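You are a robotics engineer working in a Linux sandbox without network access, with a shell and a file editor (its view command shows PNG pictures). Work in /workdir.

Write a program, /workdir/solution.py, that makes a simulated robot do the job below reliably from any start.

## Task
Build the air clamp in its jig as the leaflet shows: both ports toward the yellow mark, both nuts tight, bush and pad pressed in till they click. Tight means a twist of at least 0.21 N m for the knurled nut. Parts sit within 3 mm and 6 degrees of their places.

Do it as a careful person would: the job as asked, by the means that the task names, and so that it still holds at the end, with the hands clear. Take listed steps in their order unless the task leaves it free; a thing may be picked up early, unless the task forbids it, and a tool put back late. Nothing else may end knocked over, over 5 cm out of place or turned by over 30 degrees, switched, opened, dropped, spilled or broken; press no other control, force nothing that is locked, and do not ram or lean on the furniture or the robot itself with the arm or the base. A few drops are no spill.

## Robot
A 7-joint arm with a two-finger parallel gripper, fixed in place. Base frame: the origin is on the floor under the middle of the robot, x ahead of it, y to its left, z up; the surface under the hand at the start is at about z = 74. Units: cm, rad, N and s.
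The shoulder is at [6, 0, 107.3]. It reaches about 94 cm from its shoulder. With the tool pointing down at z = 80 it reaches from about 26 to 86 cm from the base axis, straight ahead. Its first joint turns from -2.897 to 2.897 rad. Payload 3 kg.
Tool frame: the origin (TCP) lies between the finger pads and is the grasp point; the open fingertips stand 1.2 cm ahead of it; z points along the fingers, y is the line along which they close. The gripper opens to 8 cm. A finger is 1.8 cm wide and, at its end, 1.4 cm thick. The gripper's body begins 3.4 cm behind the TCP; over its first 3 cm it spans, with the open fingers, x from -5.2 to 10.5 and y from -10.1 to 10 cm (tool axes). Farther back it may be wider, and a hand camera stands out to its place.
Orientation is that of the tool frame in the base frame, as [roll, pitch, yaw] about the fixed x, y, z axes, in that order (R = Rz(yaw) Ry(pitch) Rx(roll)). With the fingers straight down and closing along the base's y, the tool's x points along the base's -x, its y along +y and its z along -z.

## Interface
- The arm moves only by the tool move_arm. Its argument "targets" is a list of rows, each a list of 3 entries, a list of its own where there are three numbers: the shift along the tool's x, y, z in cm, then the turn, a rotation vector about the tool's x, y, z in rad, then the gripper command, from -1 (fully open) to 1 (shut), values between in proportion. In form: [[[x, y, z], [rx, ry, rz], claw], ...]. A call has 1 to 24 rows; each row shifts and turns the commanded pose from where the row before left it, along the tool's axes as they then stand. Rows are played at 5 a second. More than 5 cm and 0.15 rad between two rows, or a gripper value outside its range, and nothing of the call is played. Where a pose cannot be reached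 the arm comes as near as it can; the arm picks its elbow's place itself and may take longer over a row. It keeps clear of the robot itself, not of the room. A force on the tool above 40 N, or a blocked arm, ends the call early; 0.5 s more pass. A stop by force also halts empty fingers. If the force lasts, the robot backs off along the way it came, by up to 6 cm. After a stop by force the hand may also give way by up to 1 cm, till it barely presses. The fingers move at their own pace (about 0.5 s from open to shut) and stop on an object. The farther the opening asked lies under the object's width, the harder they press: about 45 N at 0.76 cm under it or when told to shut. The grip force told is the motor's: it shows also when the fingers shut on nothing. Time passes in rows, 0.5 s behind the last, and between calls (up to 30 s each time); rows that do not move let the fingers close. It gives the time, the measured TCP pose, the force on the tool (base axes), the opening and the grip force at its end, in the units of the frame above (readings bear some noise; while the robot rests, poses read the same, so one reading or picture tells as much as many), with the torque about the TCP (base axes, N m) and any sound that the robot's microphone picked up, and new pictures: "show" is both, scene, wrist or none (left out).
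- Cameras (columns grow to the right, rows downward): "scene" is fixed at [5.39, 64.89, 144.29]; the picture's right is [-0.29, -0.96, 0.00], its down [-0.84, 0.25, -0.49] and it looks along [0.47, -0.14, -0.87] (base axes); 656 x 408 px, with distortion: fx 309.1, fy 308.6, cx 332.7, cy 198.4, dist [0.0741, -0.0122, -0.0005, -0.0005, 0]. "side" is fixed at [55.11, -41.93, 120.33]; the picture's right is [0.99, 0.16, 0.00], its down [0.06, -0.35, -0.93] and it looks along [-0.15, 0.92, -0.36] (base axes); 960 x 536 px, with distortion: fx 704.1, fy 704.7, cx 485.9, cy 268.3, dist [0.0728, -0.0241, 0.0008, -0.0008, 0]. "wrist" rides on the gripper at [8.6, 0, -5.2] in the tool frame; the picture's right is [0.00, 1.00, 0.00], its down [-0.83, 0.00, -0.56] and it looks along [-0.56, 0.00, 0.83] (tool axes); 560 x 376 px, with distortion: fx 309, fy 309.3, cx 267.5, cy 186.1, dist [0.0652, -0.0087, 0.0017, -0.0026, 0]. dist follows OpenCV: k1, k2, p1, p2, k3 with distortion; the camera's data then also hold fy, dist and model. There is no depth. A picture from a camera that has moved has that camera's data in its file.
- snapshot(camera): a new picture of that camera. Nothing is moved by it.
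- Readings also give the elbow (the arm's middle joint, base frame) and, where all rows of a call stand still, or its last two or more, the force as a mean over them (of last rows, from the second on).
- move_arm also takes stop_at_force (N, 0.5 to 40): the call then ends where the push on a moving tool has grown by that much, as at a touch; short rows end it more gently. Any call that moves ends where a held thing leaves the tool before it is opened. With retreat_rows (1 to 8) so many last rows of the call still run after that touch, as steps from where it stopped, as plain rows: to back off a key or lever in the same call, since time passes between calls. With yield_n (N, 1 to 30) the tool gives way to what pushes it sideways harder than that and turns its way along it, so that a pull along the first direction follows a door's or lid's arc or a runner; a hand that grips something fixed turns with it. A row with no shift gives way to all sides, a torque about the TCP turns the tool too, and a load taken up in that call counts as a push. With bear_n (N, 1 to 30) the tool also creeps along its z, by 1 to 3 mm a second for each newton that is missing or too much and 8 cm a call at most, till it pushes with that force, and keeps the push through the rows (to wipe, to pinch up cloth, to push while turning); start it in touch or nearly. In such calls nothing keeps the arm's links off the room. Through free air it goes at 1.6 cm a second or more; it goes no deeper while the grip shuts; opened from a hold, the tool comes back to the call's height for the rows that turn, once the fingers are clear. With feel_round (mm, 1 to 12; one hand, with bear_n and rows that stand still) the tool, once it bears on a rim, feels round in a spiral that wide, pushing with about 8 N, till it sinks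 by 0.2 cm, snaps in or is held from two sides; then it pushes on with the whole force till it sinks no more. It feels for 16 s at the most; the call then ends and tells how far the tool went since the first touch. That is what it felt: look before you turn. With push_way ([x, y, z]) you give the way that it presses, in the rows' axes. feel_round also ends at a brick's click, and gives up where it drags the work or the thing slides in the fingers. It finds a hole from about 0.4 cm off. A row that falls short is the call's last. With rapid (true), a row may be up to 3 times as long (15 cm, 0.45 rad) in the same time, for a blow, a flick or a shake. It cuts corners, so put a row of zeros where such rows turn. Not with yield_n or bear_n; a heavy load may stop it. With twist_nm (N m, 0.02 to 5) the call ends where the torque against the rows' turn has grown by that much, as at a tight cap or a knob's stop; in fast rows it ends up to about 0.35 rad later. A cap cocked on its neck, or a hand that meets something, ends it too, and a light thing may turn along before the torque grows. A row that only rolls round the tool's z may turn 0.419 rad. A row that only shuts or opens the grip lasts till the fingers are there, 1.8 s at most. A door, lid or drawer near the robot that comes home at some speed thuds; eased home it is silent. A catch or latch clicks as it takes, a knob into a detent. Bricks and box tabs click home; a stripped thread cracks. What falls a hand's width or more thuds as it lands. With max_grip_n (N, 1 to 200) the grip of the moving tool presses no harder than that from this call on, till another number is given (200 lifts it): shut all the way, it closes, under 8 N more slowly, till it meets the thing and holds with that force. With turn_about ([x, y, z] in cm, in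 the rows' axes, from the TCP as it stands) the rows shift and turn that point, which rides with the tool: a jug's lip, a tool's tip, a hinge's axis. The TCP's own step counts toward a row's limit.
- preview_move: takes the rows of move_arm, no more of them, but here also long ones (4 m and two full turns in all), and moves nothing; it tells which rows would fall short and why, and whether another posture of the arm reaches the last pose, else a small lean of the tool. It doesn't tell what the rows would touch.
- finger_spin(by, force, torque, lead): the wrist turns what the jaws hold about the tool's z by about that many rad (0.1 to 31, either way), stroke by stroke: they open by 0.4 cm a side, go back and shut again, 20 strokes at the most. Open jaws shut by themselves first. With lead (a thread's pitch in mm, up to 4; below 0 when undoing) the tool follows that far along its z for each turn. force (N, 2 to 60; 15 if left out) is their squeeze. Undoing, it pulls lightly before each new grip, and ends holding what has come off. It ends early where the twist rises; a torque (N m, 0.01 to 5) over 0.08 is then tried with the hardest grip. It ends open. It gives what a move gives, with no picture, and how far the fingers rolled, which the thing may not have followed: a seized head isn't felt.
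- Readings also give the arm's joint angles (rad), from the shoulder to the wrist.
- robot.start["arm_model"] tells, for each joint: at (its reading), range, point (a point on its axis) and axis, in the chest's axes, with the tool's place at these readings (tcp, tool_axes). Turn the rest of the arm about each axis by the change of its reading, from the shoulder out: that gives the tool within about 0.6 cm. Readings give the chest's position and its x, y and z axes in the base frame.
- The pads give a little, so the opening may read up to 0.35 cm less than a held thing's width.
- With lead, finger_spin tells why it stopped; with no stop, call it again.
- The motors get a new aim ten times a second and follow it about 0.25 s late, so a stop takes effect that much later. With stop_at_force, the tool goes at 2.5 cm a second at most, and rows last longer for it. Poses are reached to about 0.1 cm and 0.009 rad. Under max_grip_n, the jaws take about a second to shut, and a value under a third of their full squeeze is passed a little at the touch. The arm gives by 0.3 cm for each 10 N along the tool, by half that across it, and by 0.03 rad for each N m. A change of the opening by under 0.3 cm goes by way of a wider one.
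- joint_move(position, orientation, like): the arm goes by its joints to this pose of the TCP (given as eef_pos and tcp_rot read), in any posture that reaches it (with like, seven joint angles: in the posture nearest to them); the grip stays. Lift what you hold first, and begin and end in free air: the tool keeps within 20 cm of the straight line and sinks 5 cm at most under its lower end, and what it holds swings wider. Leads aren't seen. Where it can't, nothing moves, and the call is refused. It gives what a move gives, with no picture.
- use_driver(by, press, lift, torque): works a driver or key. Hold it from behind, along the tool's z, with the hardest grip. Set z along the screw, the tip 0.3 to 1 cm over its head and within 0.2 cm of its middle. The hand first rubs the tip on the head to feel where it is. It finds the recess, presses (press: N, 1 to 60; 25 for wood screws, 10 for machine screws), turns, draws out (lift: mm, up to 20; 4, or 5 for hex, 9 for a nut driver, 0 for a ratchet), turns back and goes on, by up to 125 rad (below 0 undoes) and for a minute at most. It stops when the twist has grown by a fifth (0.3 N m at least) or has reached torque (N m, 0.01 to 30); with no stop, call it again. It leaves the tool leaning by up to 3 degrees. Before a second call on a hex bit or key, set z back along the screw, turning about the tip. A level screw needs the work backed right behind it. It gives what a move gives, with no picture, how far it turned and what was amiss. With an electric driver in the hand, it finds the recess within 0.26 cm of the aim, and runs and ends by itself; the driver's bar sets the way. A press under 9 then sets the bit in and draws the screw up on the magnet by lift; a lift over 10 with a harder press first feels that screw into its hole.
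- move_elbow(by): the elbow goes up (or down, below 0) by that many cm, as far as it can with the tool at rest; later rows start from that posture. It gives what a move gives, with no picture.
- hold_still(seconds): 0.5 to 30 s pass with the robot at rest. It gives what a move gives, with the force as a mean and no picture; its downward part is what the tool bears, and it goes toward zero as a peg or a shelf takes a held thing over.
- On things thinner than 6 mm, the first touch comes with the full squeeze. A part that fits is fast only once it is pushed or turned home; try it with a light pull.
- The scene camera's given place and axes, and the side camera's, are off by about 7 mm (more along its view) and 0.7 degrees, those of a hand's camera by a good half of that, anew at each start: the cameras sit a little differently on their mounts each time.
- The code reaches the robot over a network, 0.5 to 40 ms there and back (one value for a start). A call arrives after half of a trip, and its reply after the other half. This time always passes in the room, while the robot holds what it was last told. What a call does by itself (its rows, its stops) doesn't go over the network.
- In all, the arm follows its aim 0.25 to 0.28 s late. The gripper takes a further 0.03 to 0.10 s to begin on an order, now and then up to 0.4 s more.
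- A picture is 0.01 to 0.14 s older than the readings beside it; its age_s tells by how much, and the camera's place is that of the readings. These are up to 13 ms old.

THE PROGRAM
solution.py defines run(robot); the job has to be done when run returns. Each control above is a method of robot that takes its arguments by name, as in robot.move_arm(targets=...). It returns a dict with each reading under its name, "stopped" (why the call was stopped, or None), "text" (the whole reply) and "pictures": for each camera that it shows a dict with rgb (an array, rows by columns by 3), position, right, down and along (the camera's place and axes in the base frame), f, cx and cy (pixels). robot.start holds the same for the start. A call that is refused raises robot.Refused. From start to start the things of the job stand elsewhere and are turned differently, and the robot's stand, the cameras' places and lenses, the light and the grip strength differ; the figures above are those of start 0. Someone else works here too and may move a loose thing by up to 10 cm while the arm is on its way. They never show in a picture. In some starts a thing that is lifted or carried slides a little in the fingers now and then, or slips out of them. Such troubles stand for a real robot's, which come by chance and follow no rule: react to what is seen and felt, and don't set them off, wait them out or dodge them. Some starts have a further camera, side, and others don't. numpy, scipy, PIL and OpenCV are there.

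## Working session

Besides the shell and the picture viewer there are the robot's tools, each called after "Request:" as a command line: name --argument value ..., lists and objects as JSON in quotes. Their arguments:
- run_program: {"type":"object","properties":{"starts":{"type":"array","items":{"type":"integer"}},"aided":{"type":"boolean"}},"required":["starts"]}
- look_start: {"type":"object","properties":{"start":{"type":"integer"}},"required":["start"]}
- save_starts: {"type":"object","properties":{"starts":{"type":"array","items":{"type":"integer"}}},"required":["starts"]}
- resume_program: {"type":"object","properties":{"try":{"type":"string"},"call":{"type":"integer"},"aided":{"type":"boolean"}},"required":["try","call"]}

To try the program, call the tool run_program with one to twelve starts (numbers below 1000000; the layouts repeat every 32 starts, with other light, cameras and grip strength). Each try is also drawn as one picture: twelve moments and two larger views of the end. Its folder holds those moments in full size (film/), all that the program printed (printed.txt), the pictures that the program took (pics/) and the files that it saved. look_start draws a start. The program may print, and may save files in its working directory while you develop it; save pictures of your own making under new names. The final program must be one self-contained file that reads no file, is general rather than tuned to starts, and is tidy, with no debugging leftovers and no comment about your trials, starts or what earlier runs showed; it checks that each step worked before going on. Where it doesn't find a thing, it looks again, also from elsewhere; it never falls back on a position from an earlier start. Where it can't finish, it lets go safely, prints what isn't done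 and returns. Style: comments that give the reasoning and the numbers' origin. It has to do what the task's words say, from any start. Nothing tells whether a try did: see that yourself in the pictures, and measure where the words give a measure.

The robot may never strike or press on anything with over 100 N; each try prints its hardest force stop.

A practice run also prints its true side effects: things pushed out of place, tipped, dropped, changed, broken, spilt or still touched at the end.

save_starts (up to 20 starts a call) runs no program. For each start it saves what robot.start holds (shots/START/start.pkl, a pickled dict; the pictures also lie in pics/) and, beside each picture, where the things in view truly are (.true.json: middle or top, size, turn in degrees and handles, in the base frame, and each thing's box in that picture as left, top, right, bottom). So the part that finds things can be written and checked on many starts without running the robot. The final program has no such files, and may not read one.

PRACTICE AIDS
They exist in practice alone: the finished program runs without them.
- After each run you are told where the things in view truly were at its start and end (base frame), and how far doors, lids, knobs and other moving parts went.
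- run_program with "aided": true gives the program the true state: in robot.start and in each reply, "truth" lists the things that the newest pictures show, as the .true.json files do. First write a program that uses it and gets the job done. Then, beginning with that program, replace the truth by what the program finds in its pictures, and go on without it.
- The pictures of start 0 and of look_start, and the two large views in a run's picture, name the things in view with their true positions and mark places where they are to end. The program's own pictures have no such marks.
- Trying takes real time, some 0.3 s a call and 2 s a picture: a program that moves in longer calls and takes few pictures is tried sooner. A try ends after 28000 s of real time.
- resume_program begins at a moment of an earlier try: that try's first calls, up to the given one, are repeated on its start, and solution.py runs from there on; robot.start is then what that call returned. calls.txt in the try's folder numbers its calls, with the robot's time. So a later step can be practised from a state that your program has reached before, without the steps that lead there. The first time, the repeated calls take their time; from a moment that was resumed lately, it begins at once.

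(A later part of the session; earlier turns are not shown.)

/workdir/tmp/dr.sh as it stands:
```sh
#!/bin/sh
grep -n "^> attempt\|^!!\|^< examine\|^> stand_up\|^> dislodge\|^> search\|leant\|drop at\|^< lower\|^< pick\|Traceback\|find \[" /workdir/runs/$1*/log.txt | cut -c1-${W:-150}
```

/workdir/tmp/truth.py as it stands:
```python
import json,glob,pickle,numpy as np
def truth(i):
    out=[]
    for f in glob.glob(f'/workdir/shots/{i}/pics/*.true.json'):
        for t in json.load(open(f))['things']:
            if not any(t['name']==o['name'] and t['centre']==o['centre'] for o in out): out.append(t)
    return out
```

```bash
cd /workdir; cat src/g_build.py
```

```text
# ------------------------------------------------------------------------------------ assembly

PITCH = 0.125                   # of the M8 tie rods
SNUG, PROOF, TORQUE = 0.15, 0.22, 0.3        # N m: half way; just over the 0.21 asked for; that and a margin
STROKE = 1.95                   # any wider, and a finger would come within 7 mm of the piston rod
SHORT = 0.08                    # a nut is first run down to this gap: twice the error of its height
NUDGES = [(0, 0), (0, 0), (0.08, 0), (-0.08, 0), (0, 0.08), (0, -0.08)]   # about the error of a fit


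class Assembly(Worker):
    """The leaflet's steps. The heights of the seats follow from the parts' sizes."""

    def __init__(self, robot):
        super().__init__(robot)
        self.built = {}
        self.wrenches = {}                           # for each nut on its rod: the tool, from the nut, as a stroke begins

    def on(self, part, z, x=0.0):
        """A seat that follows the part as that is measured anew; the ports go toward the mark."""
        return lambda: standing(*part.pose.apply((x, 0, z)), self.jig.pose.yaw)

    def line_up(self, seat, put, entry, mates, nudge):
        """Holds the part 3 mm over the height `entry`, upright on the axis of `seat()`."""
        arm, views = self.arm, []

        def place(gap):
            return Pose([*(seat().p[:2] + nudge), entry + gap], seat().R)

        for gap in (3.0, 0.3):
            goal = self.tool_for(place(gap), put)
            if not views:
                self.travel(goal)
            elif arm.feel(goal, 6.0, look=True) and self.height() > entry + 0.6:
                raise Mishap("the " + self.held.kind + " touched something above its place")
            views.append(self.look())
            self.measure_held(views[-1])
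            for mate in mates:
                fit([mate], views, self.parts, (0.1, 0.1, 0, 0, 0, 0.01), search=0, radii=(3, 2, 1.5))
        arm.trim(lambda: (place(0.0).p - self.held.world(arm.tool).p) * (1, 1, 0), 0.055)

    def insert(self, kind, seat, entry, mates, end=None, slack=0.25, put=None):
        """Fetches a part and lowers it onto its seat, or to the height `end` if it is to slide the rest."""
        goal = seat().p[2] if end is None else end
        put = put or self.make_room(self.loose(kind)[0], Pose([*seat().p[:2], goal], seat().R), 0.25)
        tool = self.fetch(kind, put)
        self.arm.sounds.clear()
        for tries, nudge in enumerate(NUDGES):
            try:
                self.line_up(seat, tool, entry, mates, nudge)
                self.lower(goal - 0.4 * (end is None), 6.0 + min(tries, 3))
            except Mishap:
                if self.holding() or apart(self.held.world(self.arm.tool).p, seat().p) > 0.5:
                    raise
            # What slips out right over its place may have dropped in; the check that follows will tell.
            if self.height() < goal + slack or not self.holding():
                return
            self.arm.feel(self.arm.aim.shifted(UP * (entry + 1.0 - self.height())), 15.0)
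        raise Mishap("the " + kind + " does not go in")

    def leave(self, seat, play=0.3):
        """Lets go of the part on its seat and checks that it is there."""
        part = self.held
        self.let_go(seat, play)
        self.confirm(part)

    def confirm(self, part):
        """Looks from further sides, and from right above, while the part shows too little to tell."""
        part.fitted, views = True, []
        needed = 0.5 if part.kind in RESTS else 0.66             # a block that sits askew still fits in part
        for twist in (None, 0.6, 2.2):
            if twist:
                self.travel(self.aimed_at(np.r_[part.pose.p[:2], part.top], twist, -0.4, self.jig.top + 29.0 - part.top))
            views.append(self.look())
            fit([part], views, self.parts, (0.1, 0.1, 0.05, 0, 0, 0.02), search=0, radii=(3, 2, 1.5))
            score, seen = support(part, views, self.parts)
            score *= not TINT[part.kind] or tinted(part, views, self.parts)      # the seat has round edges too
            if score > needed + 0.1 and seen > 0.25:
                break
        if score < needed:
            self.parts.remove(part)
            raise Mishap("the " + part.kind + " is not in its place")
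        self.built[part.kind] = part

    def press_home(self, seat, straddle):
        """Presses the held part in till it clicks: first in the grip, then with the fingertips."""
        arm, part = self.arm, self.held
        for force in (12.0, 17.0):                   # from about 20 N on the part slides in the fingers
            if self.holding() and not arm.clicked:
                self.lower(self.height() - 0.9, force, 0.5)
        upright = tool_axes(heading_of(arm.aim.R))
        self.let_go(seat)
        if not arm.clicked:
            self.travel(Pose([*seat.p[:2], part.top + TIP + 1.5], upright), straddle)
            for force in (20.0, 32.0):
                if not arm.clicked:
                    arm.feel(Pose([*seat.p[:2], part.top + TIP - 1.2], upright), force, 0.6, rest=2)
            arm.play(arm.line(arm.aim.shifted(UP * 6.0), 1.0))
        self.confirm(part)
        if not arm.clicked:
            raise Trouble("the " + part.kind + " does not click in")

    def stroke(self, angle, step, torque):
        """From open fingers at a nut: grips and turns. Returns how far, and whether the torque stopped it.

        finger_spin is of no use here: its strokes of over 2.5 rad swing a finger into the piston rod.
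        """
        arm, start = self.arm, self.arm.aim
        arm.claw = 1.0
        arm.play([start, start, start.shifted(-0.06 * UP)])          # 2 N keep it on the thread
        if arm.opening < GRIPS["nut"].width - 0.5:
            raise Trouble("a nut has come off its rod")
        before = heading_of(arm.tool.R)
        stopped = arm.roll(angle, step, twist_nm=torque)
        return wrap(before - heading_of(arm.tool.R)), bool(stopped)

    def turn_back(self, nut, look):
        """Opens the fingers, follows the nut down and turns the hand back for the next stroke."""
        arm, start = self.arm, self.wrenches[nut]
        arm.set_opening(GRIPS["nut"].width + 0.8)
        arm.play([arm.aim] + arm.line(Pose(nut.pose.p + start.p, arm.aim.R), 0.5))
        arm.roll(wrap(heading_of(arm.aim.R) - heading_of(start.R)), look=look)

    def run_down(self, tip, seat):
        """Starts the held nut on its thread and runs it down to just short of the washer."""
        arm, nut, held = self.arm, self.held, self.holding()
        self.wrenches[nut] = Pose(arm.tool.p - [*tip.p[:2], self.height()], arm.aim.R)
        nut.pose, nut.held, self.held = standing(*tip.p[:2], self.height() if held else tip.p[2]), False, None
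        if held:
            arm.roll(STROKE, bear_n=3.0)
        for count in range(32):                      # 17 strokes do it if the thread catches at once
            self.turn_back(nut, look=count % 2 == 0)
            if count % 2 == 0:
                view, expected = self.look(), nut.pose.p[2]
                fit([nut], [view], self.parts, (0, 0, 0.2, 0, 0, 0), search=0, radii=(4, 3, 2, 1.5))
                if support(nut, [view], self.parts)[0] < 0.25:
                    self.parts.remove(nut)
                    raise Mishap("the nut has come off the rod")
                if abs(nut.pose.p[2] - expected) < 0.05:             # averaging beats one picture's 0.2 mm
                    nut.pose.p[2] = (nut.pose.p[2] + 2 * expected) / 3
            left = (nut.pose.p[2] - seat.p[2] - SHORT) / PITCH * 2 * np.pi
            if left < 0.3:
                break
            turned, stopped = self.stroke(min(left, STROKE), 0.4, SNUG)
            nut.pose.p[2] -= PITCH * turned / (2 * np.pi)
            if stopped and left > 3 * STROKE:
                raise Trouble("a nut binds on its thread")
        else:
            raise Trouble("a nut does not run down")
        arm.play(arm.line(arm.aim.shifted(UP * 5.0), 1.0), look=True)
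        self.confirm(nut)

    def wrench(self, nut, torque):
        """Gives a nut one stroke. Returns how far it turned till it met the torque; inf if it did not."""
        arm, start = self.arm, self.wrenches[nut].shifted(nut.pose.p)
        self.travel(start.shifted(UP * 4.0), GRIPS["nut"].width + 1.0)
        if arm.feel(start, 6.0, rest=1):
            raise Mishap("the hand touched something on its way to a nut")
        arm.trim(lambda: start.p - arm.tool.p, 0.08)
        # The torque rises by 0.5 N m per rad or more, and a stop takes 0.3 s: so, slowly.
        turned, stopped = self.stroke(STROKE * 0.6, 0.05, torque)
        arm.set_opening(GRIPS["nut"].width + 1.0)
        arm.play([arm.aim] * 2 + arm.line(arm.aim.shifted(UP * 5.0), 1.5))
        return turned if stopped else np.inf

    def tighten(self):
        """Goes from nut to nut, a stroke each: one pulled down alone would tip the front block."""
        def both(torque):
            return max(self.wrench(nut, torque) for nut in self.wrenches if nut.fitted)

        if not any(both(SNUG) < np.inf for _ in range(12)):
            raise Trouble("the nuts do not come down")
        for rounds in range(6):
            if both(TORQUE) < 0.2:                   # each met it straight away
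                return
            # A weak grip slips before the full torque; what it has reached is then put to the test.
            if rounds >= 2 and both(PROOF) < 0.6:
                return
        raise Trouble("the nuts do not come tight")

    # ---- the steps

    def clear_site(self):
        """Moves away the parts that the hand could hardly get at once the clamp stands."""
        clamp = [Part(kind, self.jig.pose.shifted(UP * (PLATE + z)))
                 for kind, z in (("rear block", 0.0), ("barrel", 2.0), ("piston", 3.4), ("front block", 9.4))]

        def ease(part, pose, extra):
            return max((merit for merit, _ in self.options(part, pose, None, self.movable(), extra).values()), default=-1)

        for part in self.movable():
            if part.kind != "rear block" and ease(part, part.pose, clamp) < min(0.3, ease(part, part.pose, ()) - 0.1):
                self.make_room(part, part.pose)
                self.restage(part, lambda pose, _: ease(part, pose, clamp) > 0.5)

    def rear_block(self):
        seat = self.on(self.jig, PLATE)
        self.insert("rear block", seat, self.jig.top, [])
        if not self.holding():                       # it may rest on a fence's edge: it is seated anew, by feel
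            raise Mishap("the rear block slipped out")
        self.leave(seat())

    def first_ring(self):
        rear = self.built["rear block"]
        seat = self.on(rear, 2.6)
        self.insert("ring", seat, rear.pose.p[2] + 3.2, [rear])
        self.leave(seat(), 0.2)

    def barrel(self):
        rear = self.built["rear block"]
        seat = self.on(rear, 2.0)
        self.insert("barrel", seat, self.built["ring"].top, [rear])
        self.leave(seat())

    def piston(self):
        barrel = self.built["barrel"]
        seat = self.on(barrel, 1.4)
        self.insert("piston", seat, barrel.top, [barrel])
        self.leave(seat())

    def onto_rod(self, kind, z):
        """The part is led down the piston rod until the palm is 6 mm from the rod's tip."""
        piston = self.built["piston"]
        seat = self.on(piston, z)
        self.insert(kind, seat, piston.top, [piston], piston.top + 0.6 - PALM - TIP - GRIPS[kind].tips)
        self.leave(seat())

    def front_block(self):
        rear = self.built["rear block"]
        seat = self.on(rear, 9.4)
        self.insert("front block", seat, self.built["piston"].top, [rear])
        self.leave(seat())

    def bush(self):
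        piston, front = self.built["piston"], self.built["front block"]
        seat = self.on(piston, front.top - 1.4 - piston.pose.p[2])
        self.insert("bush", seat, piston.top, [piston], slack=0.5)
        self.press_home(seat(), 1.5)

    def washer(self, x):
        """The fingertips reach below the washer, so it is let go 3 mm over the block."""
        rear = self.built["rear block"]
        seat = self.on(rear, 12.0, x)
        self.insert("washer", seat, rear.top, [rear], seat().p[2] + 0.3)
        self.leave(seat())

    def nut(self, x):
        """The hand stands upright, so that its strokes lie evenly about the line of the rods."""
        rear = self.built["rear block"]
        tip = self.on(rear, 13.1, x)
        tools = [tip() @ GRIPS["nut"].tool(0.0, side + STROKE / 2, 0.0) for side in (0.0, np.pi)]
        tool = min(tools, key=lambda tool: abs(twist_of(tool) - STROKE / 2 - sum(HEADING_RANGE) / 2))
        self.insert("nut", tip, rear.top, [rear], put={0.0: (worth(np.inf), tool)})
        self.run_down(tip(), self.on(rear, 12.4, x)())

    def pad(self):
        piston = self.built["piston"]
        seat = self.on(piston, 11.6)
        self.insert("pad", seat, piston.top, [piston], slack=0.5)
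        self.press_home(seat(), 0.6)

    def steps(self):
        return [("room round the jig", self.clear_site), ("rear block", self.rear_block),
                ("first ring", self.first_ring), ("barrel", self.barrel), ("piston", self.piston),
                ("spacer", partial(self.onto_rod, "spacer", 1.6)), ("second ring", partial(self.onto_rod, "ring", 3.6)),
                ("front block", self.front_block), ("bush", self.bush),
                ("first washer", partial(self.washer, -TIE)), ("second washer", partial(self.washer, TIE)),
                ("first nut", partial(self.nut, -TIE)), ("second nut", partial(self.nut, TIE)),
                ("tightening", self.tighten), ("pad", self.pad)]

    def attempt(self, name, step):
        for tries in range(7):
            try:
                if tries:
                    self.recover()
                return step()
            except Mishap as mishap:
                print(f"{name}: {mishap}.")
        raise Trouble("it went wrong too often")

    def withdraw(self):
        """Leaves nothing in the fingers and takes the hand clear of everything."""
        arm = self.arm
        with suppress(Trouble, self.robot.Refused):
            self.empty_hand()
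        if self.held:                                # no good place was found: it is lowered where it is
            self.lower(self.bench_z - 0.4, 4.0, 2.5)
        arm.set_opening(min(arm.opening + 0.8, 8.0))
        arm.play([], rest=3)
        self.rise(CLEAR_Z)


def run(robot):
    job = Assembly(robot)
    steps = job.steps()
    try:
        job.survey()
        while steps:
            job.attempt(*steps[0])
            steps.pop(0)
    except (Trouble, robot.Refused) as trouble:
        print(f"Stopped: {trouble}. Not done: {', '.join(name for name, _ in steps)}.")
    job.withdraw()
```

```bash
cd /workdir; tmp/dr.sh 031_start75; echo ----; tmp/dr.sh 031_start77; echo; cat runs/031_start75/printed.txt | tail; cat runs/031_start77/printed.txt | tail; cat tmp/common.py tmp/show.py tmp/t34.py
```

```text
18:      find ['bush'] -> [('bush', '(-18.08 1.42 74.00 | yaw 45.3 tilt 0.0 0.0)')]
19:> attempt room round the jig @14
20:> attempt rear block @14
37:< pick held (-15.02 12.48 77.09 | yaw -178.6 tilt -0.5 -0.0) 
53:< lower held (-0.05 0.07 75.04 | yaw 0.3 tilt 0.2 -0.2) True
59:> attempt first ring @32
73:< pick held (-20.70 -15.83 77.07 | yaw 44.9 tilt -0.0 0.0) 
81:   drop at ring (0.03 -0.00 80.31 | yaw -39.9 tilt -0.2 -0.2) op 0.02
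83:!! line_up the ring touched something above its place
97:!! confirm the ring is not in its place
101:> search 
107:      find [] -> []
108:      find ['ring'] -> []
121:< examine None v31
133:< examine None v34
145:< examine None v37
157:      find [] -> []
158:      find ['ring'] -> []
171:< examine None v47
183:      find [] -> []
184:      find ['ring'] -> []
196:< examine None v53
208:< examine None v56
220:< examine None v59
232:      find [] -> []
233:      find ['ring'] -> []
244:      find [] -> []
245:      find ['ring'] -> []
247:!! search not found: ring
248:!! recover not found: ring
249:!! attempt not found: ring
----
19:> attempt room round the jig @15
20:> attempt rear block @15
36:< pick held (-30.82 -14.92 76.94 | yaw 8.2 tilt -0.2 -0.0) 
49:< lower held (-0.00 -0.02 75.02 | yaw -0.1 tilt 0.1 0.1) True
55:> attempt first ring @30
71:< pick held (-17.76 -21.23 76.88 | yaw 46.1 tilt 0.0 -0.0) 
86:< lower held (0.09 -0.03 77.57 | yaw 161.2 tilt -0.1 0.1) True
92:> attempt barrel @44
110:< pick held (-19.77 1.28 77.07 | yaw 42.2 tilt -0.3 0.2) 
114:   drop at barrel (0.06 -0.05 81.38 | yaw 30.1 tilt -0.2 -0.3) op 0.02
116:!! line_up stopped on the way: the held thing left the tool (test)
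122:> attempt piston @58
137:< pick held (-20.80 10.71 76.95 | yaw 45.1 tilt -0.0 -0.0) 
150:   drop at piston (0.06 -0.03 85.38 | yaw 29.9 tilt -0.1 0.0) op 0.00
155:< lower held (0.06 -0.03 81.28 | yaw 29.9 tilt -0.1 0.0) True
161:> attempt spacer @74
176:< pick held (-2.69 -12.04 77.04 | yaw 44.8 tilt 0.1 -0.1) 
178:   drop at spacer (-2.69 -11.89 91.66 | yaw 44.7 tilt 0.3 0.1) op 0.01
180:!! line_up stopped on the way: the held thing left the tool (test)
184:> search 
189:      find [] -> []
190:      find ['spacer'] -> [('spacer', '(-2.52 -11.52 74.00 | yaw 44.9 tilt 0.0 0.0)')]
201:< examine ('spacer', '(-2.54 -11.53 74.00 | yaw 45.1 tilt 0.0 0.0)', 'tilt 0.00 az 0.00') v44
216:< pick held (-2.57 -11.48 77.02 | yaw 45.3 tilt -0.0 -0.0) 
232:< lower held (-0.10 0.01 86.18 | yaw 60.3 tilt -0.2 -0.3) False
248:> attempt second ring @118
263:< pick held (-11.57 -18.98 76.88 | yaw 44.9 tilt 0.2 -0.1) 
280:< lower held (-0.03 0.00 86.93 | yaw 19.9 tilt -0.0 -0.2) False
290:> attempt front block @137
305:< pick held (26.41 9.57 76.98 | yaw -79.1 tilt 0.0 -0.2) 
324:< lower held (0.20 0.04 87.65 | yaw 0.4 tilt 0.4 -0.1) True
340:< lower held (-0.11 -0.03 87.46 | yaw 0.2 tilt 0.4 -0.2) True
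356:< lower held (0.26 0.06 87.65 | yaw 0.1 tilt 0.4 -0.2) True
372:< lower held (-0.13 -0.04 85.85 | yaw 0.4 tilt 0.2 -0.1) True
390:< lower held (-0.15 -0.01 84.43 | yaw 0.1 tilt 0.5 -0.2) True
396:> attempt bush @180
410:< pick held (15.88 -6.85 77.11 | yaw 44.7 tilt 0.0 -0.0) 
426:   drop at bush (0.04 0.02 90.40 | yaw 60.2 tilt 0.0 -0.1) op 0.00
428:< lower held (0.04 0.02 90.40 | yaw 60.2 tilt 0.0 -0.1) True
441:> attempt first washer @201
456:< pick held (4.34 13.09 78.78 | yaw -160.7 tilt 0.0 0.0) 
460:   drop at washer (-4.31 0.03 91.19 | yaw 129.8 tilt 0.0 -0.0) op 0.00
462:!! line_up stopped on the way: the held thing left the tool (test)
476:!! confirm the washer is not in its place
480:> search 
486:      find [] -> []
500:      find ['washer'] -> []
512:< examine ('washer', '(-2.43 -2.12 87.00 | yaw 45.0 tilt 0.0 0.0)', 'tilt 0.00 az 0.00') v94
527:< pick held (0.30 11.63 78.85 | yaw -160.8 tilt -0.0 0.1) 
543:< lower held (-4.35 0.03 87.27 | yaw 99.8 tilt 0.2 -0.2) False
549:> attempt second washer @260
553:!! make_room there is no room for the hand at the washer
554:!! attempt there is no room for the hand at the washer

first ring: the ring is not in its place.
Stopped: not found: ring. Not done: first ring, barrel, piston, spacer, second ring, front block, bush, first washer, second washer, first nut, second nut, tightening, pad.
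spacer: stopped on the way: the held thing left the tool (test).
first washer: the washer is not in its place.
Stopped: there is no room for the hand at the washer. Not done: second washer, first nut, second nut, tightening, pad.
import sys, pickle, glob, json, time
sys.path.insert(0,'/workdir/tmp')
import numpy as np, cv2
np.set_printoptions(precision=2, suppress=True, linewidth=200)
def load(*mods):
    g={}
    src=''.join(open(f).read() for m in mods for f in sorted(glob.glob(f'/workdir/src/{m}_*.py')))
    open('/workdir/tmp/_cat.py','w').write(src)
    exec(compile(src,'/workdir/tmp/_cat.py','exec'),g)
    return g
def montage(ims, cols, path, scale=1.0):
    ims=[cv2.resize(i,None,fx=scale,fy=scale,interpolation=cv2.INTER_AREA if scale<1 else cv2.INTER_CUBIC) if scale!=1 else i for i in ims]
    h=max(i.shape[0] for i in ims); w=max(i.shape[1] for i in ims)
    rows=(len(ims)+cols-1)//cols
    out=np.zeros((rows*h,cols*w,3),np.uint8)
    for k,i in enumerate(ims):
        out[k//cols*h:k//cols*h+i.shape[0],k%cols*w:k%cols*w+i.shape[1]]=i
    cv2.imwrite(path,out[...,::-1])
from truth import truth
NAMES={'rear end block':'rear block','front end block':'front block','buffer ring':'ring','cylinder barrel':'barrel','piston rod':'piston','stroke spacer':'spacer','flat washer':'washer','rod bush':'bush','pressure pad':'pad','knurled nut':'nut'}
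def true_parts(i):
    out=[]
    for t in truth(i%32):
        k=NAMES.get(t['name'])
        if not k: continue
        c=np.array(t['centre'],float); yaw=np.radians(t['yaw'])
        if 'block' in k: c[:2]-=0.85*np.array([np.cos(yaw-np.pi/2),np.sin(yaw-np.pi/2)])
        c[2]=t['foot_top_z'][0]
        out.append((k,c,yaw))
    return out
def overlay(g, view, parts, others=(), zoom=3, box=None, radius=2.0, pad=12):
    im=np.clip(view.image*170,0,255).astype(np.uint8)
    ms=[g['Match'](p,view,others,radius) for p in parts]; ms=[m for m in ms if m.count]
    if box is None:
        if not ms: return np.zeros((10,10,3),np.uint8)
        px=np.vstack([m.pixels for m in ms]); box=(*np.maximum(px.min(0)-pad,0).astype(int),*(px.max(0)+pad).astype(int))
    x0,y0,x1,y1=box
    im=cv2.resize(im[y0:y1,x0:x1],None,fx=zoom,fy=zoom,interpolation=cv2.INTER_CUBIC)
    for m in ms:
        for p,f,o in zip(m.pixels,m.found,m.offset):
            c=(0,255,0) if f and abs(o)<1 else (255,0,255) if f else (255,0,0)
            q=((p-(x0,y0)+0.5)*zoom-0.5)
            cv2.circle(im,tuple(int(round(x)) for x in q),1,c,-1)
    return im
def survey(g,s):
    n0,jp,jy,log=pickle.load(open(f'/workdir/runs/007_start{s}/log.pkl','rb'))
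    mp,mR,ps=pickle.load(open(f'/workdir/tmp/found{s}.pkl','rb'))
    mount=g['Mount'](log[0]); mount.pose=g['Pose'](mp,mR)
    views=[g['View'](r,mount) for r in log]
    parts=[g['Part'](k,g['standing'](*p,y)) for k,p,y in ps]
    return views,parts
def state(g,run,name):
    D=pickle.load(open(glob.glob(f'/workdir/runs/{run}*/log.pkl')[0],'rb'))
    s=[x for x in D['states'] if x[0]==name][0][2]
    Part,Pose,Room=g['Part'],g['Pose'],g['Room']
    class R: start=D['views'][0]['reading']
    j=g['Assembly'](R)
    j.parts=[]
    for k,p,Rm,extra in s['parts']:
        j.parts.append(Part(k,Pose(p,Rm))); vars(j.parts[-1]).update(extra)
    j.jig=j.parts[0]; j.built={k:j.parts[i] for k,i in s['built'].items()}; j.wanted=s['wanted']; j.bench_z=s['bench_z']; j.arm.mount.pose=Pose(*s['mount'])
    j.room=Room.__new__(Room); j.room.z=s['room'][0]; j.room.borders=[Pose(*b) for b in s['room'][1]]; j.room.spheres=s['room'][2]
    return j
"""show.py RUNDIR zoom v1 v2 ... : overlays of the fits made in these views"""
from common import *
g=load('a','b','c'); globals().update(g)
def opened(run):
    D=pickle.load(open(glob.glob(f'/workdir/runs/{run}*/log.pkl')[0],'rb'))
    mount=Mount.__new__(Mount); mount.pose=Pose(*D['mount'])
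    def mk(k,h,p,R):
        q=Part(k,Pose(p,R)); q.held=h; return q
    def get(n):
        e=D['views'][n]; parts=[mk(*x) for x in e['parts']]; fits={}
        for x in e['fits']: fits[x[0],x[1]]=mk(*x)
        fits=list(fits.values())
        held=[f for f in fits if f.held] or [p for p in parts if p.held]
        v=View(e['reading'],mount,held[0] if held else None); v.n=n
        others=[p for p in parts if not any(f.kind==p.kind and f.held==p.held and np.linalg.norm(f.pose.p-p.pose.p)<2 for f in fits)]+fits
        return v,fits,others
    return D,get
if __name__=='__main__':
    D,get=opened(sys.argv[1]); ims=[]; size=int(sys.argv[2])
    for n in sys.argv[3:]:
        full=n.endswith('f'); n=int(n.rstrip('f')); v,fits,others=get(n)
        if full or not fits: im=overlay(g,v,others,others,zoom=size/376,box=(0,0,560,376))
        else:
            px=np.vstack([Match(f,v,others,2).pixels if Match(f,v,others,2).count else np.array([[280,188]]) for f in fits[:1]])
            c=(px.min(0)+px.max(0))/2; r=min(187,max(30,(px.max(0)-px.min(0)).max()/2+22)); c=np.clip(c,r,(560-r,376-r))
            im=overlay(g,v,fits,others,zoom=size/(2*r),box=tuple(np.r_[c-r,c+r].astype(int)))
        cv2.putText(im,str(n),(4,18),0,0.6,(255,255,0),2); ims.append(im)
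    montage(ims,max(1,1700//max(i.shape[1] for i in ims)),'/workdir/tmp/o.png')
"""recognise() on recorded examine views"""
from common import *
g=load('a','b','c','d','e','f','g'); globals().update(g)
import re
def job_at(run,n):
    D=pickle.load(open(glob.glob(f'/workdir/runs/{run}*/log.pkl')[0],'rb'))
    j=state(g,run,D['states'][0][0]); j.arm.mount.pose=Pose(*D['mount'])
    j.parts=[]
    for k,h,p,R in D['views'][n]['parts']:
        q=Part(k,Pose(p,R)); q.held=h; q.fitted=k=='jig' or (apart(p,D['jig'][0])<5 and p[2]>74.5); j.parts.append(q)
    j.jig=j.parts[0]
    return D,j
def test(run,ns,kind,drop_last=True,at=None):
    D,j=job_at(run,ns[-1])
    views=[View(D['views'][n]['reading'],j.arm.mount) for n in ns]
    guess=j.parts.pop() if drop_last else None
    if guess is not None and guess.kind!=kind: j.parts.append(guess); guess=None
    if guess is None: guess=Part(kind,Pose(at))
    t=time.time()
    plan=Plan(guess.middle,3.0+guess.shape.reach,0.15)
    places=stray_places(kind,views,plan,j.floors(),j.parts)[:2]
    part=recognise(guess,places,views,j.parts)
    s='%s %s places %s -> '%(run,ns,np.round(places,1).tolist())
    if part:
        s+='middle %s tilt %.2f floor %.2f sup %.2f/%.2f'%(part.middle,part.pose.tilt,part.floor,*support(part,views,j.parts))
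        j.parts.append(part); o=j.options(part,part.pose); s+=' options %d'%len(o); s+=' best %s'%sorted([(round(m,2),k) for k,(m,t) in o.items()])[-2:]
        if o and part.pose.tilt>ASKEW:
            holds=[(m,t_.inverse()@part.pose) for m,t_ in o.values()]
            hold,pose,tool=landing(part,holds,j.free_places(part)[:12],j.obstacles([part]),j.bench_z); s+=' landing tilt %.2f hold %s'%(pose.tilt,hold.apply(UP*GRIPS[kind].waist))
    print(s,'%.1fs'%(time.time()-t))
    return j,part,views
if __name__=='__main__':
    ims=[]
    for a in (('024_start48',(19,20,21),'washer',False,(58.8,48.4,74.8)),('024_start52',(22,23,24),'washer'),('024_start58',(22,23,24),'washer'),('024_start44',(38,39,40),'washer'),('024_start44',(22,23,24),'washer'),('026_start65',(23,24,25),'ring'),('024_start52',(25,26,27),'washer'),('026_start65',(32,33,34),'barrel')):
        if a[0]=='026_start65' and a[2]=='ring':
            D,j=job_at(a[0],25); r=[p for p in j.parts if p.kind=='ring' and p.pose.p[2]>75][0]; j.parts.remove(r); j.parts.append(r)
            job_at0=job_at; job_at=lambda *x:(D,j); j,part,views=test(*a); job_at=job_at0
        else: j,part,views=test(*a)
        if part:
            for v in views:
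                c=v.project(part.middle); r=40 if part.kind!='barrel' else 90; c=np.clip(c,r,(560-r,376-r))
                v.image=v.image**0.6
                ims.append(overlay(g,v,[part],j.parts,zoom=140/r,box=tuple(np.r_[c-r,c+r].astype(int))))
    montage(ims,6,'o.png')
```

```bash
cd /workdir; cat src/z_dev.py; ls runs/031_start75 runs/031_start77
```

```text
# ---- development logging (not part of the final program)
import pickle as _pk, traceback as _tb, time as _time, os as _os, glob as _glob
np.set_printoptions(precision=2, suppress=True, linewidth=250)
_LOG = []; _VIEWS = []; _N = [0]; _JOB = []; _STATES = []
_KNOWN = ('t:', 'eef_pos', 'tcp_rot', 'ft_force', 'mean force', 'moment', 'opening', 'grasp_force', 'joint', 'elbow', 'chest')
def _log(*a):
    _LOG.append(' '.join(str(x) for x in a))
def _pp(pose):
    J = _JOB[0].jig
    q = (standing(*J.pose.p[:2], 0, J.pose.yaw).inverse() @ pose) if J else pose
    return '(%.2f %.2f %.2f | yaw %.1f tilt %.1f %.1f)' % (*q.p, np.degrees(q.yaw), *np.degrees(q.R[:2, 2]))
class _Robot:
    def __init__(self, robot):
        self._r = robot; self.start = robot.start; self.Refused = robot.Refused
    def __getattr__(self, name):
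        f = getattr(self._r, name)
        def call(**k):
            r = _slip(f, k) if name == 'move_arm' and SLIPS else f(**k); _N[0] += 1
            if name in ('move_elbow', 'joint_move'): _log('   elbow', _JOB[0].arm.reading['elbow'], '->', r['elbow'], _JOB[0].arm.reading['joint angles'], '->', r['joint angles'])
            o = {a: b for a, b in k.items() if a not in ('targets', 'like', 'position', 'orientation')}
            if 'eef_pos' in r:
                t = tool_pose(r); extra = ' | '.join(l for l in r['text'].split('\n') if l and not l.startswith(_KNOWN) and 'picture' not in l[:12])
                _log('   #%d t%.0f %s %d %s -> %s F%s %s op %.2f %s' % (_N[0], r['t'], name, len(k.get('targets', ())), o or '', _pp(t)[1:].split('|')[0], np.array(r['ft_force']).round(0), 'h%.2f Mz%.2f' % (wrap(heading_of(t.R) - _JOB[0].jig.pose.yaw), r['moment'][2]) if name != 'move_arm' or 'bear_n' in k or 'twist_nm' in k else '', r['opening'], extra), 'aim%s' % ((_JOB[0].arm.aim.p - t.p) @ _JOB[0].jig.pose.R) if _JOB[0].jig and not r['stopped'] else '')
            else:
                _log('   #%d %s' % (_N[0], name), r['text'][:300])
            return r
        return call
def _dump(j):
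    idx = {id(p): k for k, p in enumerate(j.parts)}
    return dict(parts=[(p.kind, p.pose.p.copy(), p.pose.R.copy(), {a: b for a, b in vars(p).items() if a not in ('kind', 'shape', 'pose')}) for p in j.parts],
                built={k: idx.get(id(p)) for k, p in j.built.items()}, wanted=list(j.wanted), bench_z=j.bench_z, claw=j.arm.claw,
                mount=(j.arm.mount.pose.p, j.arm.mount.pose.R), room=j.room and (j.room.z, [(b.p, b.R) for b in j.room.borders], j.room.spheres))
def _restore(j, s):
    j.parts = []
    for k, p, R, extra in s['parts']:
        j.parts.append(Part(k, Pose(p, R))); vars(j.parts[-1]).update(extra)
    j.jig = j.parts[0]; j.built = {k: j.parts[i] for k, i in s['built'].items()}; j.wanted = s['wanted']; j.bench_z = s['bench_z']
    j.held = next((p for p in j.parts if p.held), None); j.arm.claw = s['claw']; j.arm.mount.pose = Pose(*s['mount'])
    j.room = Room.__new__(Room); j.room.z = s['room'][0]; j.room.borders = [Pose(*b) for b in s['room'][1]]; j.room.spheres = s['room'][2]
def _wrap(cls, name):
    f = getattr(cls, name)
    def w(self, *a, **k):
        _log('>', name, *[x.kind if isinstance(x, Part) else ('%.2f' % x if isinstance(x, float) else x) for x in a if isinstance(x, (Part, str, float))], '@%d' % _N[0] if name == 'attempt' else '')
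        if name == 'attempt': _STATES.append((a[0], _N[0], _dump(self)))
        try:
            r = f(self, *a, **k)
        except Trouble as e:
            _log('!!', name, e); raise
        h = self.held
        if name == 'examine': _log('<', name, r and (r.kind, _pp(r.pose), 'tilt %.2f az %.2f' % (r.pose.tilt, r.azimuth)), 'v%d' % (len(_VIEWS) - 1))
        elif h or r is not None:
            _log('<', name, ('held ' + _pp(h.world(self.arm.tool))) if h else '', np.round(r, 2) if isinstance(r, float) or (isinstance(r, tuple) and isinstance(r[0], float)) else (r if isinstance(r, bool) else ''))
        return r
    setattr(cls, name, w)
for _c in (Worker, Assembly):
    for _n in [n for n in vars(_c) if n in ('attempt', 'search', 'recover', 'pick', 'line_up', 'lower', 'let_go', 'set_down', 'press_home', 'run_down', 'restage', 'tighten', 'confirm', 'overview', 'make_room', 'check_pegs', 'examine', 'stand_up', 'dislodge', 'wrench', 'empty_hand', 'withdraw')]:
        _wrap(_c, _n)
_fit = fit
def fit(parts, views, others=(), *a, **k):
    before = [p.pose for p in parts]
    _fit(parts, views, others, *a, **k)
    if _JOB and _JOB[0].room is not None and len(parts) == 1 and any(parts[0] is p for p in _JOB[0].parts):
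        p = parts[0]; sc = support(p, views[-1:], others)
        _log('      fit v%d/%d %s %s d%s sup %.2f/%.2f' % (views[-1].n, len(views), p.kind, _pp(p.world(views[-1].tool)), p.pose.p - before[0].p, *sc), ('hand %s' % p.pose.p) if p.held else '')
        _VIEWS[views[-1].n]['fits'].append((p.kind, p.held, p.pose.p, p.pose.R))
_fp = find_parts
def find_parts(kinds, *a, **k):
    r = _fp(kinds, *a, **k)
    _log('      find', kinds if len(kinds) < 5 else len(kinds), '->', [(p.kind, _pp(p.pose)) for p in r] if len(r) < 4 else len(r))
    return r
_look = Worker.look
def _lk(self):
    v = _look(self); v.n = len(_VIEWS)
    r = {k: x for k, x in self.arm.reading.items() if k != 'truth'}
    _VIEWS.append(dict(reading=r, call=_N[0], fits=[], parts=[(p.kind, p.held, p.pose.p, p.pose.R) for p in self.parts]))
    return v
Worker.look = _lk
_init = Worker.__init__
def _in(self, robot):
    _JOB[:] = [self]; _init(self, robot)
Worker.__init__ = _in
_run = run
DROPS = None
SLIPS = None; SEED = 0; _SL = dict(part=None, row=None, done=set(), rng=None)
#DEV#
def _drop(j, kind, lean, height):
    part = j.loose(kind)[0]
    if getattr(j, '_done', None) == (kind, lean, height): return
    opts = j.make_room(part, part.pose)
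    _, tool = max(opts.values(), key=lambda o: o[0])
    j.pick(part, tool)
    spheres = j.obstacles()
    for up, place, tw in product((0, 1.5, 3, 4.5, 6), j.free_places(part)[3:30], (0.3, 0.0, -0.4, 0.7, 2.9)):
        pose = part.shape.laid(place + UP * (height + up), tool_axes(bearing(place) + tw, lean) @ part.pose.R)
        t = pose @ part.pose.inverse()
        if reachable(t) and clearance(t, 8.0, spheres, j.bench_z) > 1.0: break
    else: raise Trouble('no drop pose')
    _log('   drop at', _pp(pose), 'tilt %.2f up %.1f' % (pose.tilt, up))
    j.travel(t)
    j.arm.set_opening(8.0); j.arm.play([], rest=4)
    j._done = (kind, lean, height)
    j.arm.play(j.arm.line(j.arm.aim.shifted(UP * 8.0)))
    j.parts.remove(part); j.held = None
    raise Mishap('dropped on purpose')
def _wdrop(j, n):
    rng = np.random.default_rng(int(j.jig.pose.p[0] * 1e4) + n)
    if getattr(j, '_done', None) == n:
        part = j._last = j.parts[-1]
        _log('   recovered', part.kind, part.peg, _pp(part.pose))
        j.restage(part, lambda *a: True)
        return
    j._done = n
    for part in [p for p in j.loose('washer') if p.peg][:1]:
        opts = j.make_room(part, part.pose)
        j.pick(part, max(opts.values(), key=lambda o: o[0])[1])
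        h, off = rng.uniform(0, 8), polar(rng.uniform(0, 6.3), rng.uniform(0, 0.9))
        _log('   drop at', h, np.linalg.norm(off))
        j.arm.play(j.arm.line(j.arm.aim.shifted(UP * h + off)), rest=2)
        j.arm.set_opening(4.0); j.arm.play([], rest=4)
        j.parts.remove(part); j.held = None
        j.arm.play(j.arm.line(j.arm.aim.shifted(UP * 4.0)))
    raise Mishap('dropped on purpose')
def run(robot):
    t0 = _time.process_time()
    try:
        if DROPS:
            Assembly.steps = lambda self: [('drop %s %s %s' % d, partial(_drop, self, *d)) for d in DROPS]
        _run(_Robot(robot))
    except Exception:
        _log(_tb.format_exc()); print(_tb.format_exc()[-400:])
    j = _JOB[0]
    _log('cpu %.0f calls %d views %d' % (_time.process_time() - t0, _N[0], len(_VIEWS)))
    open('log.txt', 'w').write('\n'.join(_LOG) + '\n')
    _pk.dump(dict(views=_VIEWS, states=_STATES, mount=(j.arm.mount.pose.p, j.arm.mount.pose.R), jig=(j.jig.pose.p, j.jig.pose.yaw) if j.jig else None), open('log.pkl', 'wb'))
def _wtest(j):
    arm = j.arm
    for part in j.loose('washer'):
        tool = max(j.options(part, part.pose).values(), key=lambda o: o[0])[1]
        offset = part.pose.inverse() @ tool
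        j.travel(tool.shifted(UP * 7.0), 3.3)
        views = [j.look()]; j.locate(part, views, 10)
        for depth, force in ((0.22, 200), (0.22, 12), (0.22, 20), (0.0, 200), (0.0, 12), (0.45, 200), (0.45, 12), (0.22, 200)):
            goal = (part.pose @ offset).shifted(-depth * UP)
            arm.feel(goal, 6.0, look=True)
            j.locate(part, [views[0], j.look()], 0)
            arm.trim(lambda: (part.pose @ offset).p - depth * UP - arm.tool.p, 0.1)
            arm.claw = 1.0
            arm.play([], rest=7, max_grip_n=force)
            h = Part('washer', arm.tool.inverse() @ part.pose); h.held = True; z0 = h.pose.p.copy()
            arm.play(arm.line(arm.aim.shifted(UP * 2.0), 1.0), look=True)
            v = j.look()
            for _ in range(3): fit([h], [v], (), (0.3, 0.3, 0.3, 0.1, 0.1, 0.02), search=12)
            print('depth %.2f force %3d op %.2f grip %.0f tilt about x %.1f y %.1f shift %s sup %.2f' % (depth, force, arm.opening, arm.reading['grasp_force'], np.degrees(h.pose.R[1, 2]), np.degrees(h.pose.R[0, 2]), h.pose.p - z0, support(h, [v])[0]))
            arm.feel(arm.aim.shifted(-UP * 1.9), 4.0, 1.2)
            arm.set_opening(3.3); arm.play([], rest=4)
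        j.rise(15)
def _map(j):
    arm = j.arm
    b = bearing(j.jig.pose.p)
    j.look_from(Pose(j.over(b, 52, 30).p, tool_axes(b, 0.0)))
    first = True
    for lean in (-1.2, -0.9):
      for r in (42, 50, 58, 66):
        out = []
        for twist in (-1.5, -1.0, -0.5, 0.0, 0.5, 1.0, 1.57, 2.2, 2.7, 3.14):
            goal = Pose(j.over(b, r, 7.0).p, tool_axes(b + twist, lean))
            over = Pose(j.over(b, r, 20.0).p, goal.R)
            sw = arm.swing(over)
            path = [sw[k] for k in np.linspace(0, len(sw) - 1, min(len(sw), 20)).astype(int)] + arm.line(goal, 5.0, over)
            rows, a = [], arm.aim
            for p in path:
                s = a.inverse() @ p; a = p
                rows.append([s.p.tolist(), Rotation.from_matrix(s.R).as_rotvec().tolist(), -1.0])
            t = _time.time(); res = j.robot.preview_move(targets=rows)
            if first: print(res.keys(), res['text'], _time.time() - t); first = False
            _log('MAP', lean, r, twist, reachable(goal), 'stretch %.0f' % stretch(goal), 'clr %.1f' % clearance(goal, 5, np.zeros((0, 4)), j.bench_z), len(rows), res['text'][:400].replace('\n', ' '))
def _rdrop(j):
    """lets the first ring go beside the spigot"""
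    if not getattr(j, '_rd', 0):
        j._rd = 1
        rng = np.random.default_rng(int(j.jig.pose.p[0] * 1e4))
        rear = j.built['rear block']; seat = j.on(rear, 2.6)
        put = j.make_room(j.loose('ring')[0], seat(), 0.25); tool = j.fetch('ring', put)
        j.line_up(seat, tool, rear.pose.p[2] + 3.2 + rng.uniform(0.3, 1.5), [rear], (0, 0))
        back = -polar(heading_of(j.arm.aim.R))
        j.arm.play(j.arm.line(j.arm.aim.shifted(back * rng.uniform(0.5, 1.5))), rest=2)
        part = j.held
        j.arm.set_opening(3.6); j.arm.play([], rest=4)
        j.parts.remove(part); j.held = None
        j.arm.play(j.arm.line(j.arm.aim.shifted(UP * 4.0)))
        raise Mishap('dropped on purpose')
    j.first_ring()
def _slip(f, k):
    j = _JOB[0]; part = j.held
    if part is None or not j.holding():
        _SL['part'] = None
        return f(**k)
    if _SL['rng'] is None: _SL['rng'] = np.random.default_rng(int(j.jig.pose.p[0] * 1e4) + SEED)
    if part is not _SL['part']:
        _SL['part'] = part; key = (_STATES[-1][0], part.kind); rng = _SL['rng']
        _SL['row'] = int(rng.uniform(5, 50)) if key not in _SL['done'] and rng.random() < SLIPS.get(part.kind, SLIPS.get('*', 0)) else None
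        _SL['done'].add(key)
    rows = k['targets']
    if _SL['row'] is None: return f(**k)
    if _SL['row'] >= len(rows):
        _SL['row'] -= len(rows)
        return f(**k)
    n = _SL['row']; _SL['row'] = None
    claw = float(1 - (GRIPS[part.kind].width + 0.5) / 4)
    rows = rows[:n] + [[a, b, claw] for a, b, c in (rows[n:] + [[[0, 0, 0], [0, 0, 0], 0]] * 2)[:2]]
    rows = (rows + [[[0, 0, 0], [0, 0, 0], claw]] * 2)
    f(targets=rows[:24]); r = f(targets=[[[0, 0, 0], [0, 0, 0], claw]] * 3); r = f(targets=[[[0, 0, 0], [0, 0, 0], 1.0]] * 4)
    _log('   drop at', part.kind, _pp(part.world(tool_pose(r))), 'op %.2f' % r['opening'])
    return dict(r, stopped='the held thing left the tool (test)')
runs/031_start75:
calls.txt
film
film.png
log.pkl
log.txt
pics
printed.txt
solution.py

runs/031_start77:
calls.txt
film
film.png
log.pkl
log.txt
pics
printed.txt
solution.py
```

```bash
cd /workdir; sed -n 74,135p runs/031_start75/log.txt | cut -c1-220; cd tmp; python3 show.py 031_start75 400 22 23 24 25 29f 30f 31f
```

```text
> line_up 78.21 
   #39 t135 move_arm 7  -> -21.16 -15.87 92.77  F[ 0. -0.  0.]  op 2.80  aim[-0.    0.08  0.03]
   #40 t138 move_arm 15  -> 0.12 0.53 92.78  F[-1.  1.  0.]  op 2.80  aim[-0.12 -0.02  0.02]
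   #41 t141 move_arm 10 {'show': 'wrist'} -> 0.12 0.58 82.65  F[ 0. -0. -0.]  op 2.80  aim[-0.12 -0.08  0.15]
      fit v22/1 ring (0.08 0.15 80.88 | yaw -39.8 tilt 1.1 -4.2) d[-0.16  0.02  0.08] sup 0.96/0.82 hand [-1.03  0.05  1.5 ]
      fit v22/1 ring (0.11 0.07 81.06 | yaw -39.9 tilt -0.2 -0.2) d[ 0.02 -0.01  0.02] sup 0.98/0.80 hand [-0.85  0.02  1.44]
      fit v22/1 rear block (-0.07 0.04 75.01 | yaw 0.2 tilt 0.0 0.0) d[-0.01  0.04  0.  ] sup 0.94/0.50 
   drop at ring (0.03 -0.00 80.31 | yaw -39.9 tilt -0.2 -0.2) op 0.02
   #42 t145 move_arm 12 {'stop_at_force': 6.0, 'show': 'wrist'} -> 0.04 0.50 81.90  F[ 0. -0.  0.]  op 0.02  
!! line_up the ring touched something above its place
> let_go 0.20 
   #43 t146 move_arm 2  -> 0.04 0.50 81.90  F[-1.  0. -1.]  op 3.41  aim[0. 0. 0.]
   #44 t150 move_arm 17 {'stop_at_force': 10.0, 'show': 'wrist'} -> -0.04 0.51 86.89  F[-0. -0.  0.]  op 3.41  aim[ 0.08 -0.01  0.01]
> confirm ring 
      fit v23/1 ring (-0.03 0.03 77.61 | yaw -0.0 tilt 0.0 0.0) d[ 0.02 -0.04 -0.  ] sup 0.25/0.81 
   #45 t152 move_arm 5  -> -0.04 0.54 96.37  F[-0. -1.  0.]  op 3.41  aim[ 0.08 -0.04 -0.09]
   #46 t154 move_arm 12  -> -0.67 -0.03 96.34  F[-0. -0.  0.]  op 3.41  aim[-0.02 -0.03 -0.06]
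   #47 t156 move_arm 4 {'show': 'wrist'} -> -0.69 -0.03 96.34  F[0. 0. 0.]  op 3.41  aim[-0.01 -0.03 -0.06]
      fit v24/2 ring (0.09 0.01 77.61 | yaw -0.0 tilt 0.0 0.0) d[ 0.07 -0.09 -0.  ] sup 0.25/0.89 
   #48 t157 move_arm 2  -> -0.69 -0.03 96.35  F[-0. -0.  0.]  op 3.41  aim[-0.   -0.01 -0.03]
   #49 t161 move_arm 16  -> 0.22 -0.59 96.33  F[ 0. -1.  1.]  op 3.41  aim[-0.03 -0.06 -0.05]
   #50 t162 move_arm 4 {'show': 'wrist'} -> 0.21 -0.60 96.33  F[-0. -1.  0.]  op 3.41  aim[-0.02 -0.06 -0.05]
      fit v25/3 ring (0.17 -0.03 77.61 | yaw -0.0 tilt 0.0 0.0) d[ 0.03 -0.08 -0.  ] sup 0.37/0.89 
!! confirm the ring is not in its place
> recover 
> empty_hand 
   #51 t163 move_arm 3  -> 0.22 -0.59 96.33  F[-0.  0. -0.]  op 3.41  aim[-0.01 -0.02 -0.02]
> search 
   #52 t165 move_arm 4  -> 0.18 -0.49 104.01  F[-0. -0. -1.]  op 3.41  aim[ 0.02 -0.13  0.02]
   #53 t170 move_arm 24  -> 13.07 -2.83 103.89  F[-1. -0. -0.]  op 3.41  aim[-0.02 -0.03  0.14]
   #54 t171 move_arm 2 {'show': 'wrist'} -> 13.05 -2.83 103.90  F[0. 1. 0.]  op 3.41  aim[-0.   -0.03  0.13]
   #55 t173 move_arm 7 {'show': 'wrist'} -> 4.91 -11.63 104.08  F[-0.  0. -1.]  op 3.41  aim[ 0.01 -0.01 -0.05]
   #56 t175 move_arm 7 {'show': 'wrist'} -> -7.00 -11.52 104.13  F[ 0. -1.  0.]  op 3.41  aim[-0.05  0.09 -0.1 ]
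      find [] -> []
      find ['ring'] -> []
> examine ring 
   #57 t178 move_arm 2  -> -7.00 -11.52 104.14  F[-0. -0.  0.]  op 3.41  aim[-0.01  0.03 -0.04]
   #58 t181 move_arm 13  -> -4.20 -1.69 93.98  F[ 1. -0.  0.]  op 8.00  aim[-0.02 -0.01  0.05]
   #59 t183 move_arm 6 {'show': 'wrist'} -> -4.25 -1.79 90.48  F[ 0. -0. -0.]  op 8.00  aim[0.03 0.09 0.12]
   #60 t184 move_arm 2  -> -4.19 -1.77 92.63  F[-0.  0. -0.]  op 8.00  aim[-0.05 -0.   -0.03]
   #61 t188 move_arm 19  -> 2.28 0.22 92.62  F[-0. -1. -0.]  op 8.00  aim[ 0.03 -0.14 -0.02]
   #62 t190 move_arm 5 {'show': 'wrist'} -> 2.35 0.16 90.53  F[-0.  0.  0.]  op 8.00  aim[-0.05 -0.08  0.07]
   #63 t191 move_arm 2  -> 2.17 0.16 92.63  F[-0. -0. -0.]  op 8.00  aim[ 0.17 -0.02 -0.03]
   #64 t195 move_arm 19  -> -1.51 5.74 92.74  F[ 1. -0.  1.]  op 8.00  aim[ 0.02 -0.07 -0.14]
   elbow [21.27, 18.13, 129.86] -> [19.35, 18.73, 130.36] [0.686, 0.583, 0.567, 1.728, -0.38, 0.941, -2.594] -> [0.822, 0.543, 0.407, 1.735, -0.265, 0.916, -2.662]
   #65 t196 move_elbow 0 {'by': 20.0} -> -1.52 5.73 92.74  F[-1. -0. -0.] h-1.50 Mz0.01 op 8.00 out of reach, approached as far as the arm can: row 1 aim[ 0.03 -0.05 -0.14]
   #66 t198 move_arm 5 {'show': 'wrist'} -> -1.59 5.67 90.71  F[ 0. -0. -0.]  op 8.00  aim[ 0.11  0.   -0.11]
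< examine None v31
> examine ring 
   #67 t206 move_arm 2  -> -1.55 5.80 92.64  F[-0. -0. -1.]  op 8.00  aim[-0.01 -0.13  0.04]
   #68 t211 move_arm 24  -> -2.79 1.86 92.63  F[ 1.  1. -0.]  op 8.00  aim[0.   0.07 0.05]
   #69 t214 move_arm 13  -> -3.24 0.22 92.62  F[ 0. -0. -0.]  op 8.00  aim[-0.    0.06  0.06]
   #70 t216 move_arm 6 {'show': 'wrist'} -> -3.29 0.30 88.63  F[ 0. -0. -0.]  op 8.00  aim[ 0.05 -0.02  0.02]
   #71 t218 move_arm 3  -> -3.27 0.31 92.66  F[-0.  1. -0.]  op 8.00  aim[-0.   -0.02 -0.01]
   #72 t222 move_arm 19  -> 3.35 1.95 92.63  F[1. 0. 0.]  op 8.00  aim[-0.02 -0.07  0.02]
   #73 t224 move_arm 6 {'show': 'wrist'} -> 3.30 1.83 88.67  F[-1.  0. -0.]  op 8.00  aim[ 0.03  0.06 -0.02]
   #74 t225 move_arm 3  -> 3.29 1.89 92.66  F[-0.  0. -0.]  op 8.00  aim[ 0.01 -0.05  0.01]
   #75 t229 move_arm 19  -> -0.28 7.70 92.72  F[-0.  0.  0.]  op 8.00  aim[-0.03 -0.12 -0.05]
   #76 t231 move_arm 6 {'show': 'wrist'} -> -0.30 7.65 88.63  F[-0. -0.  0.]  op 8.00  aim[-0.02 -0.07  0.02]
< examine None v34
> examine ring 
   #77 t240 move_arm 3  -> -0.36 7.60 92.70  F[-0.  0.  1.]  op 8.00  aim[ 0.06  0.03 -0.06]
```

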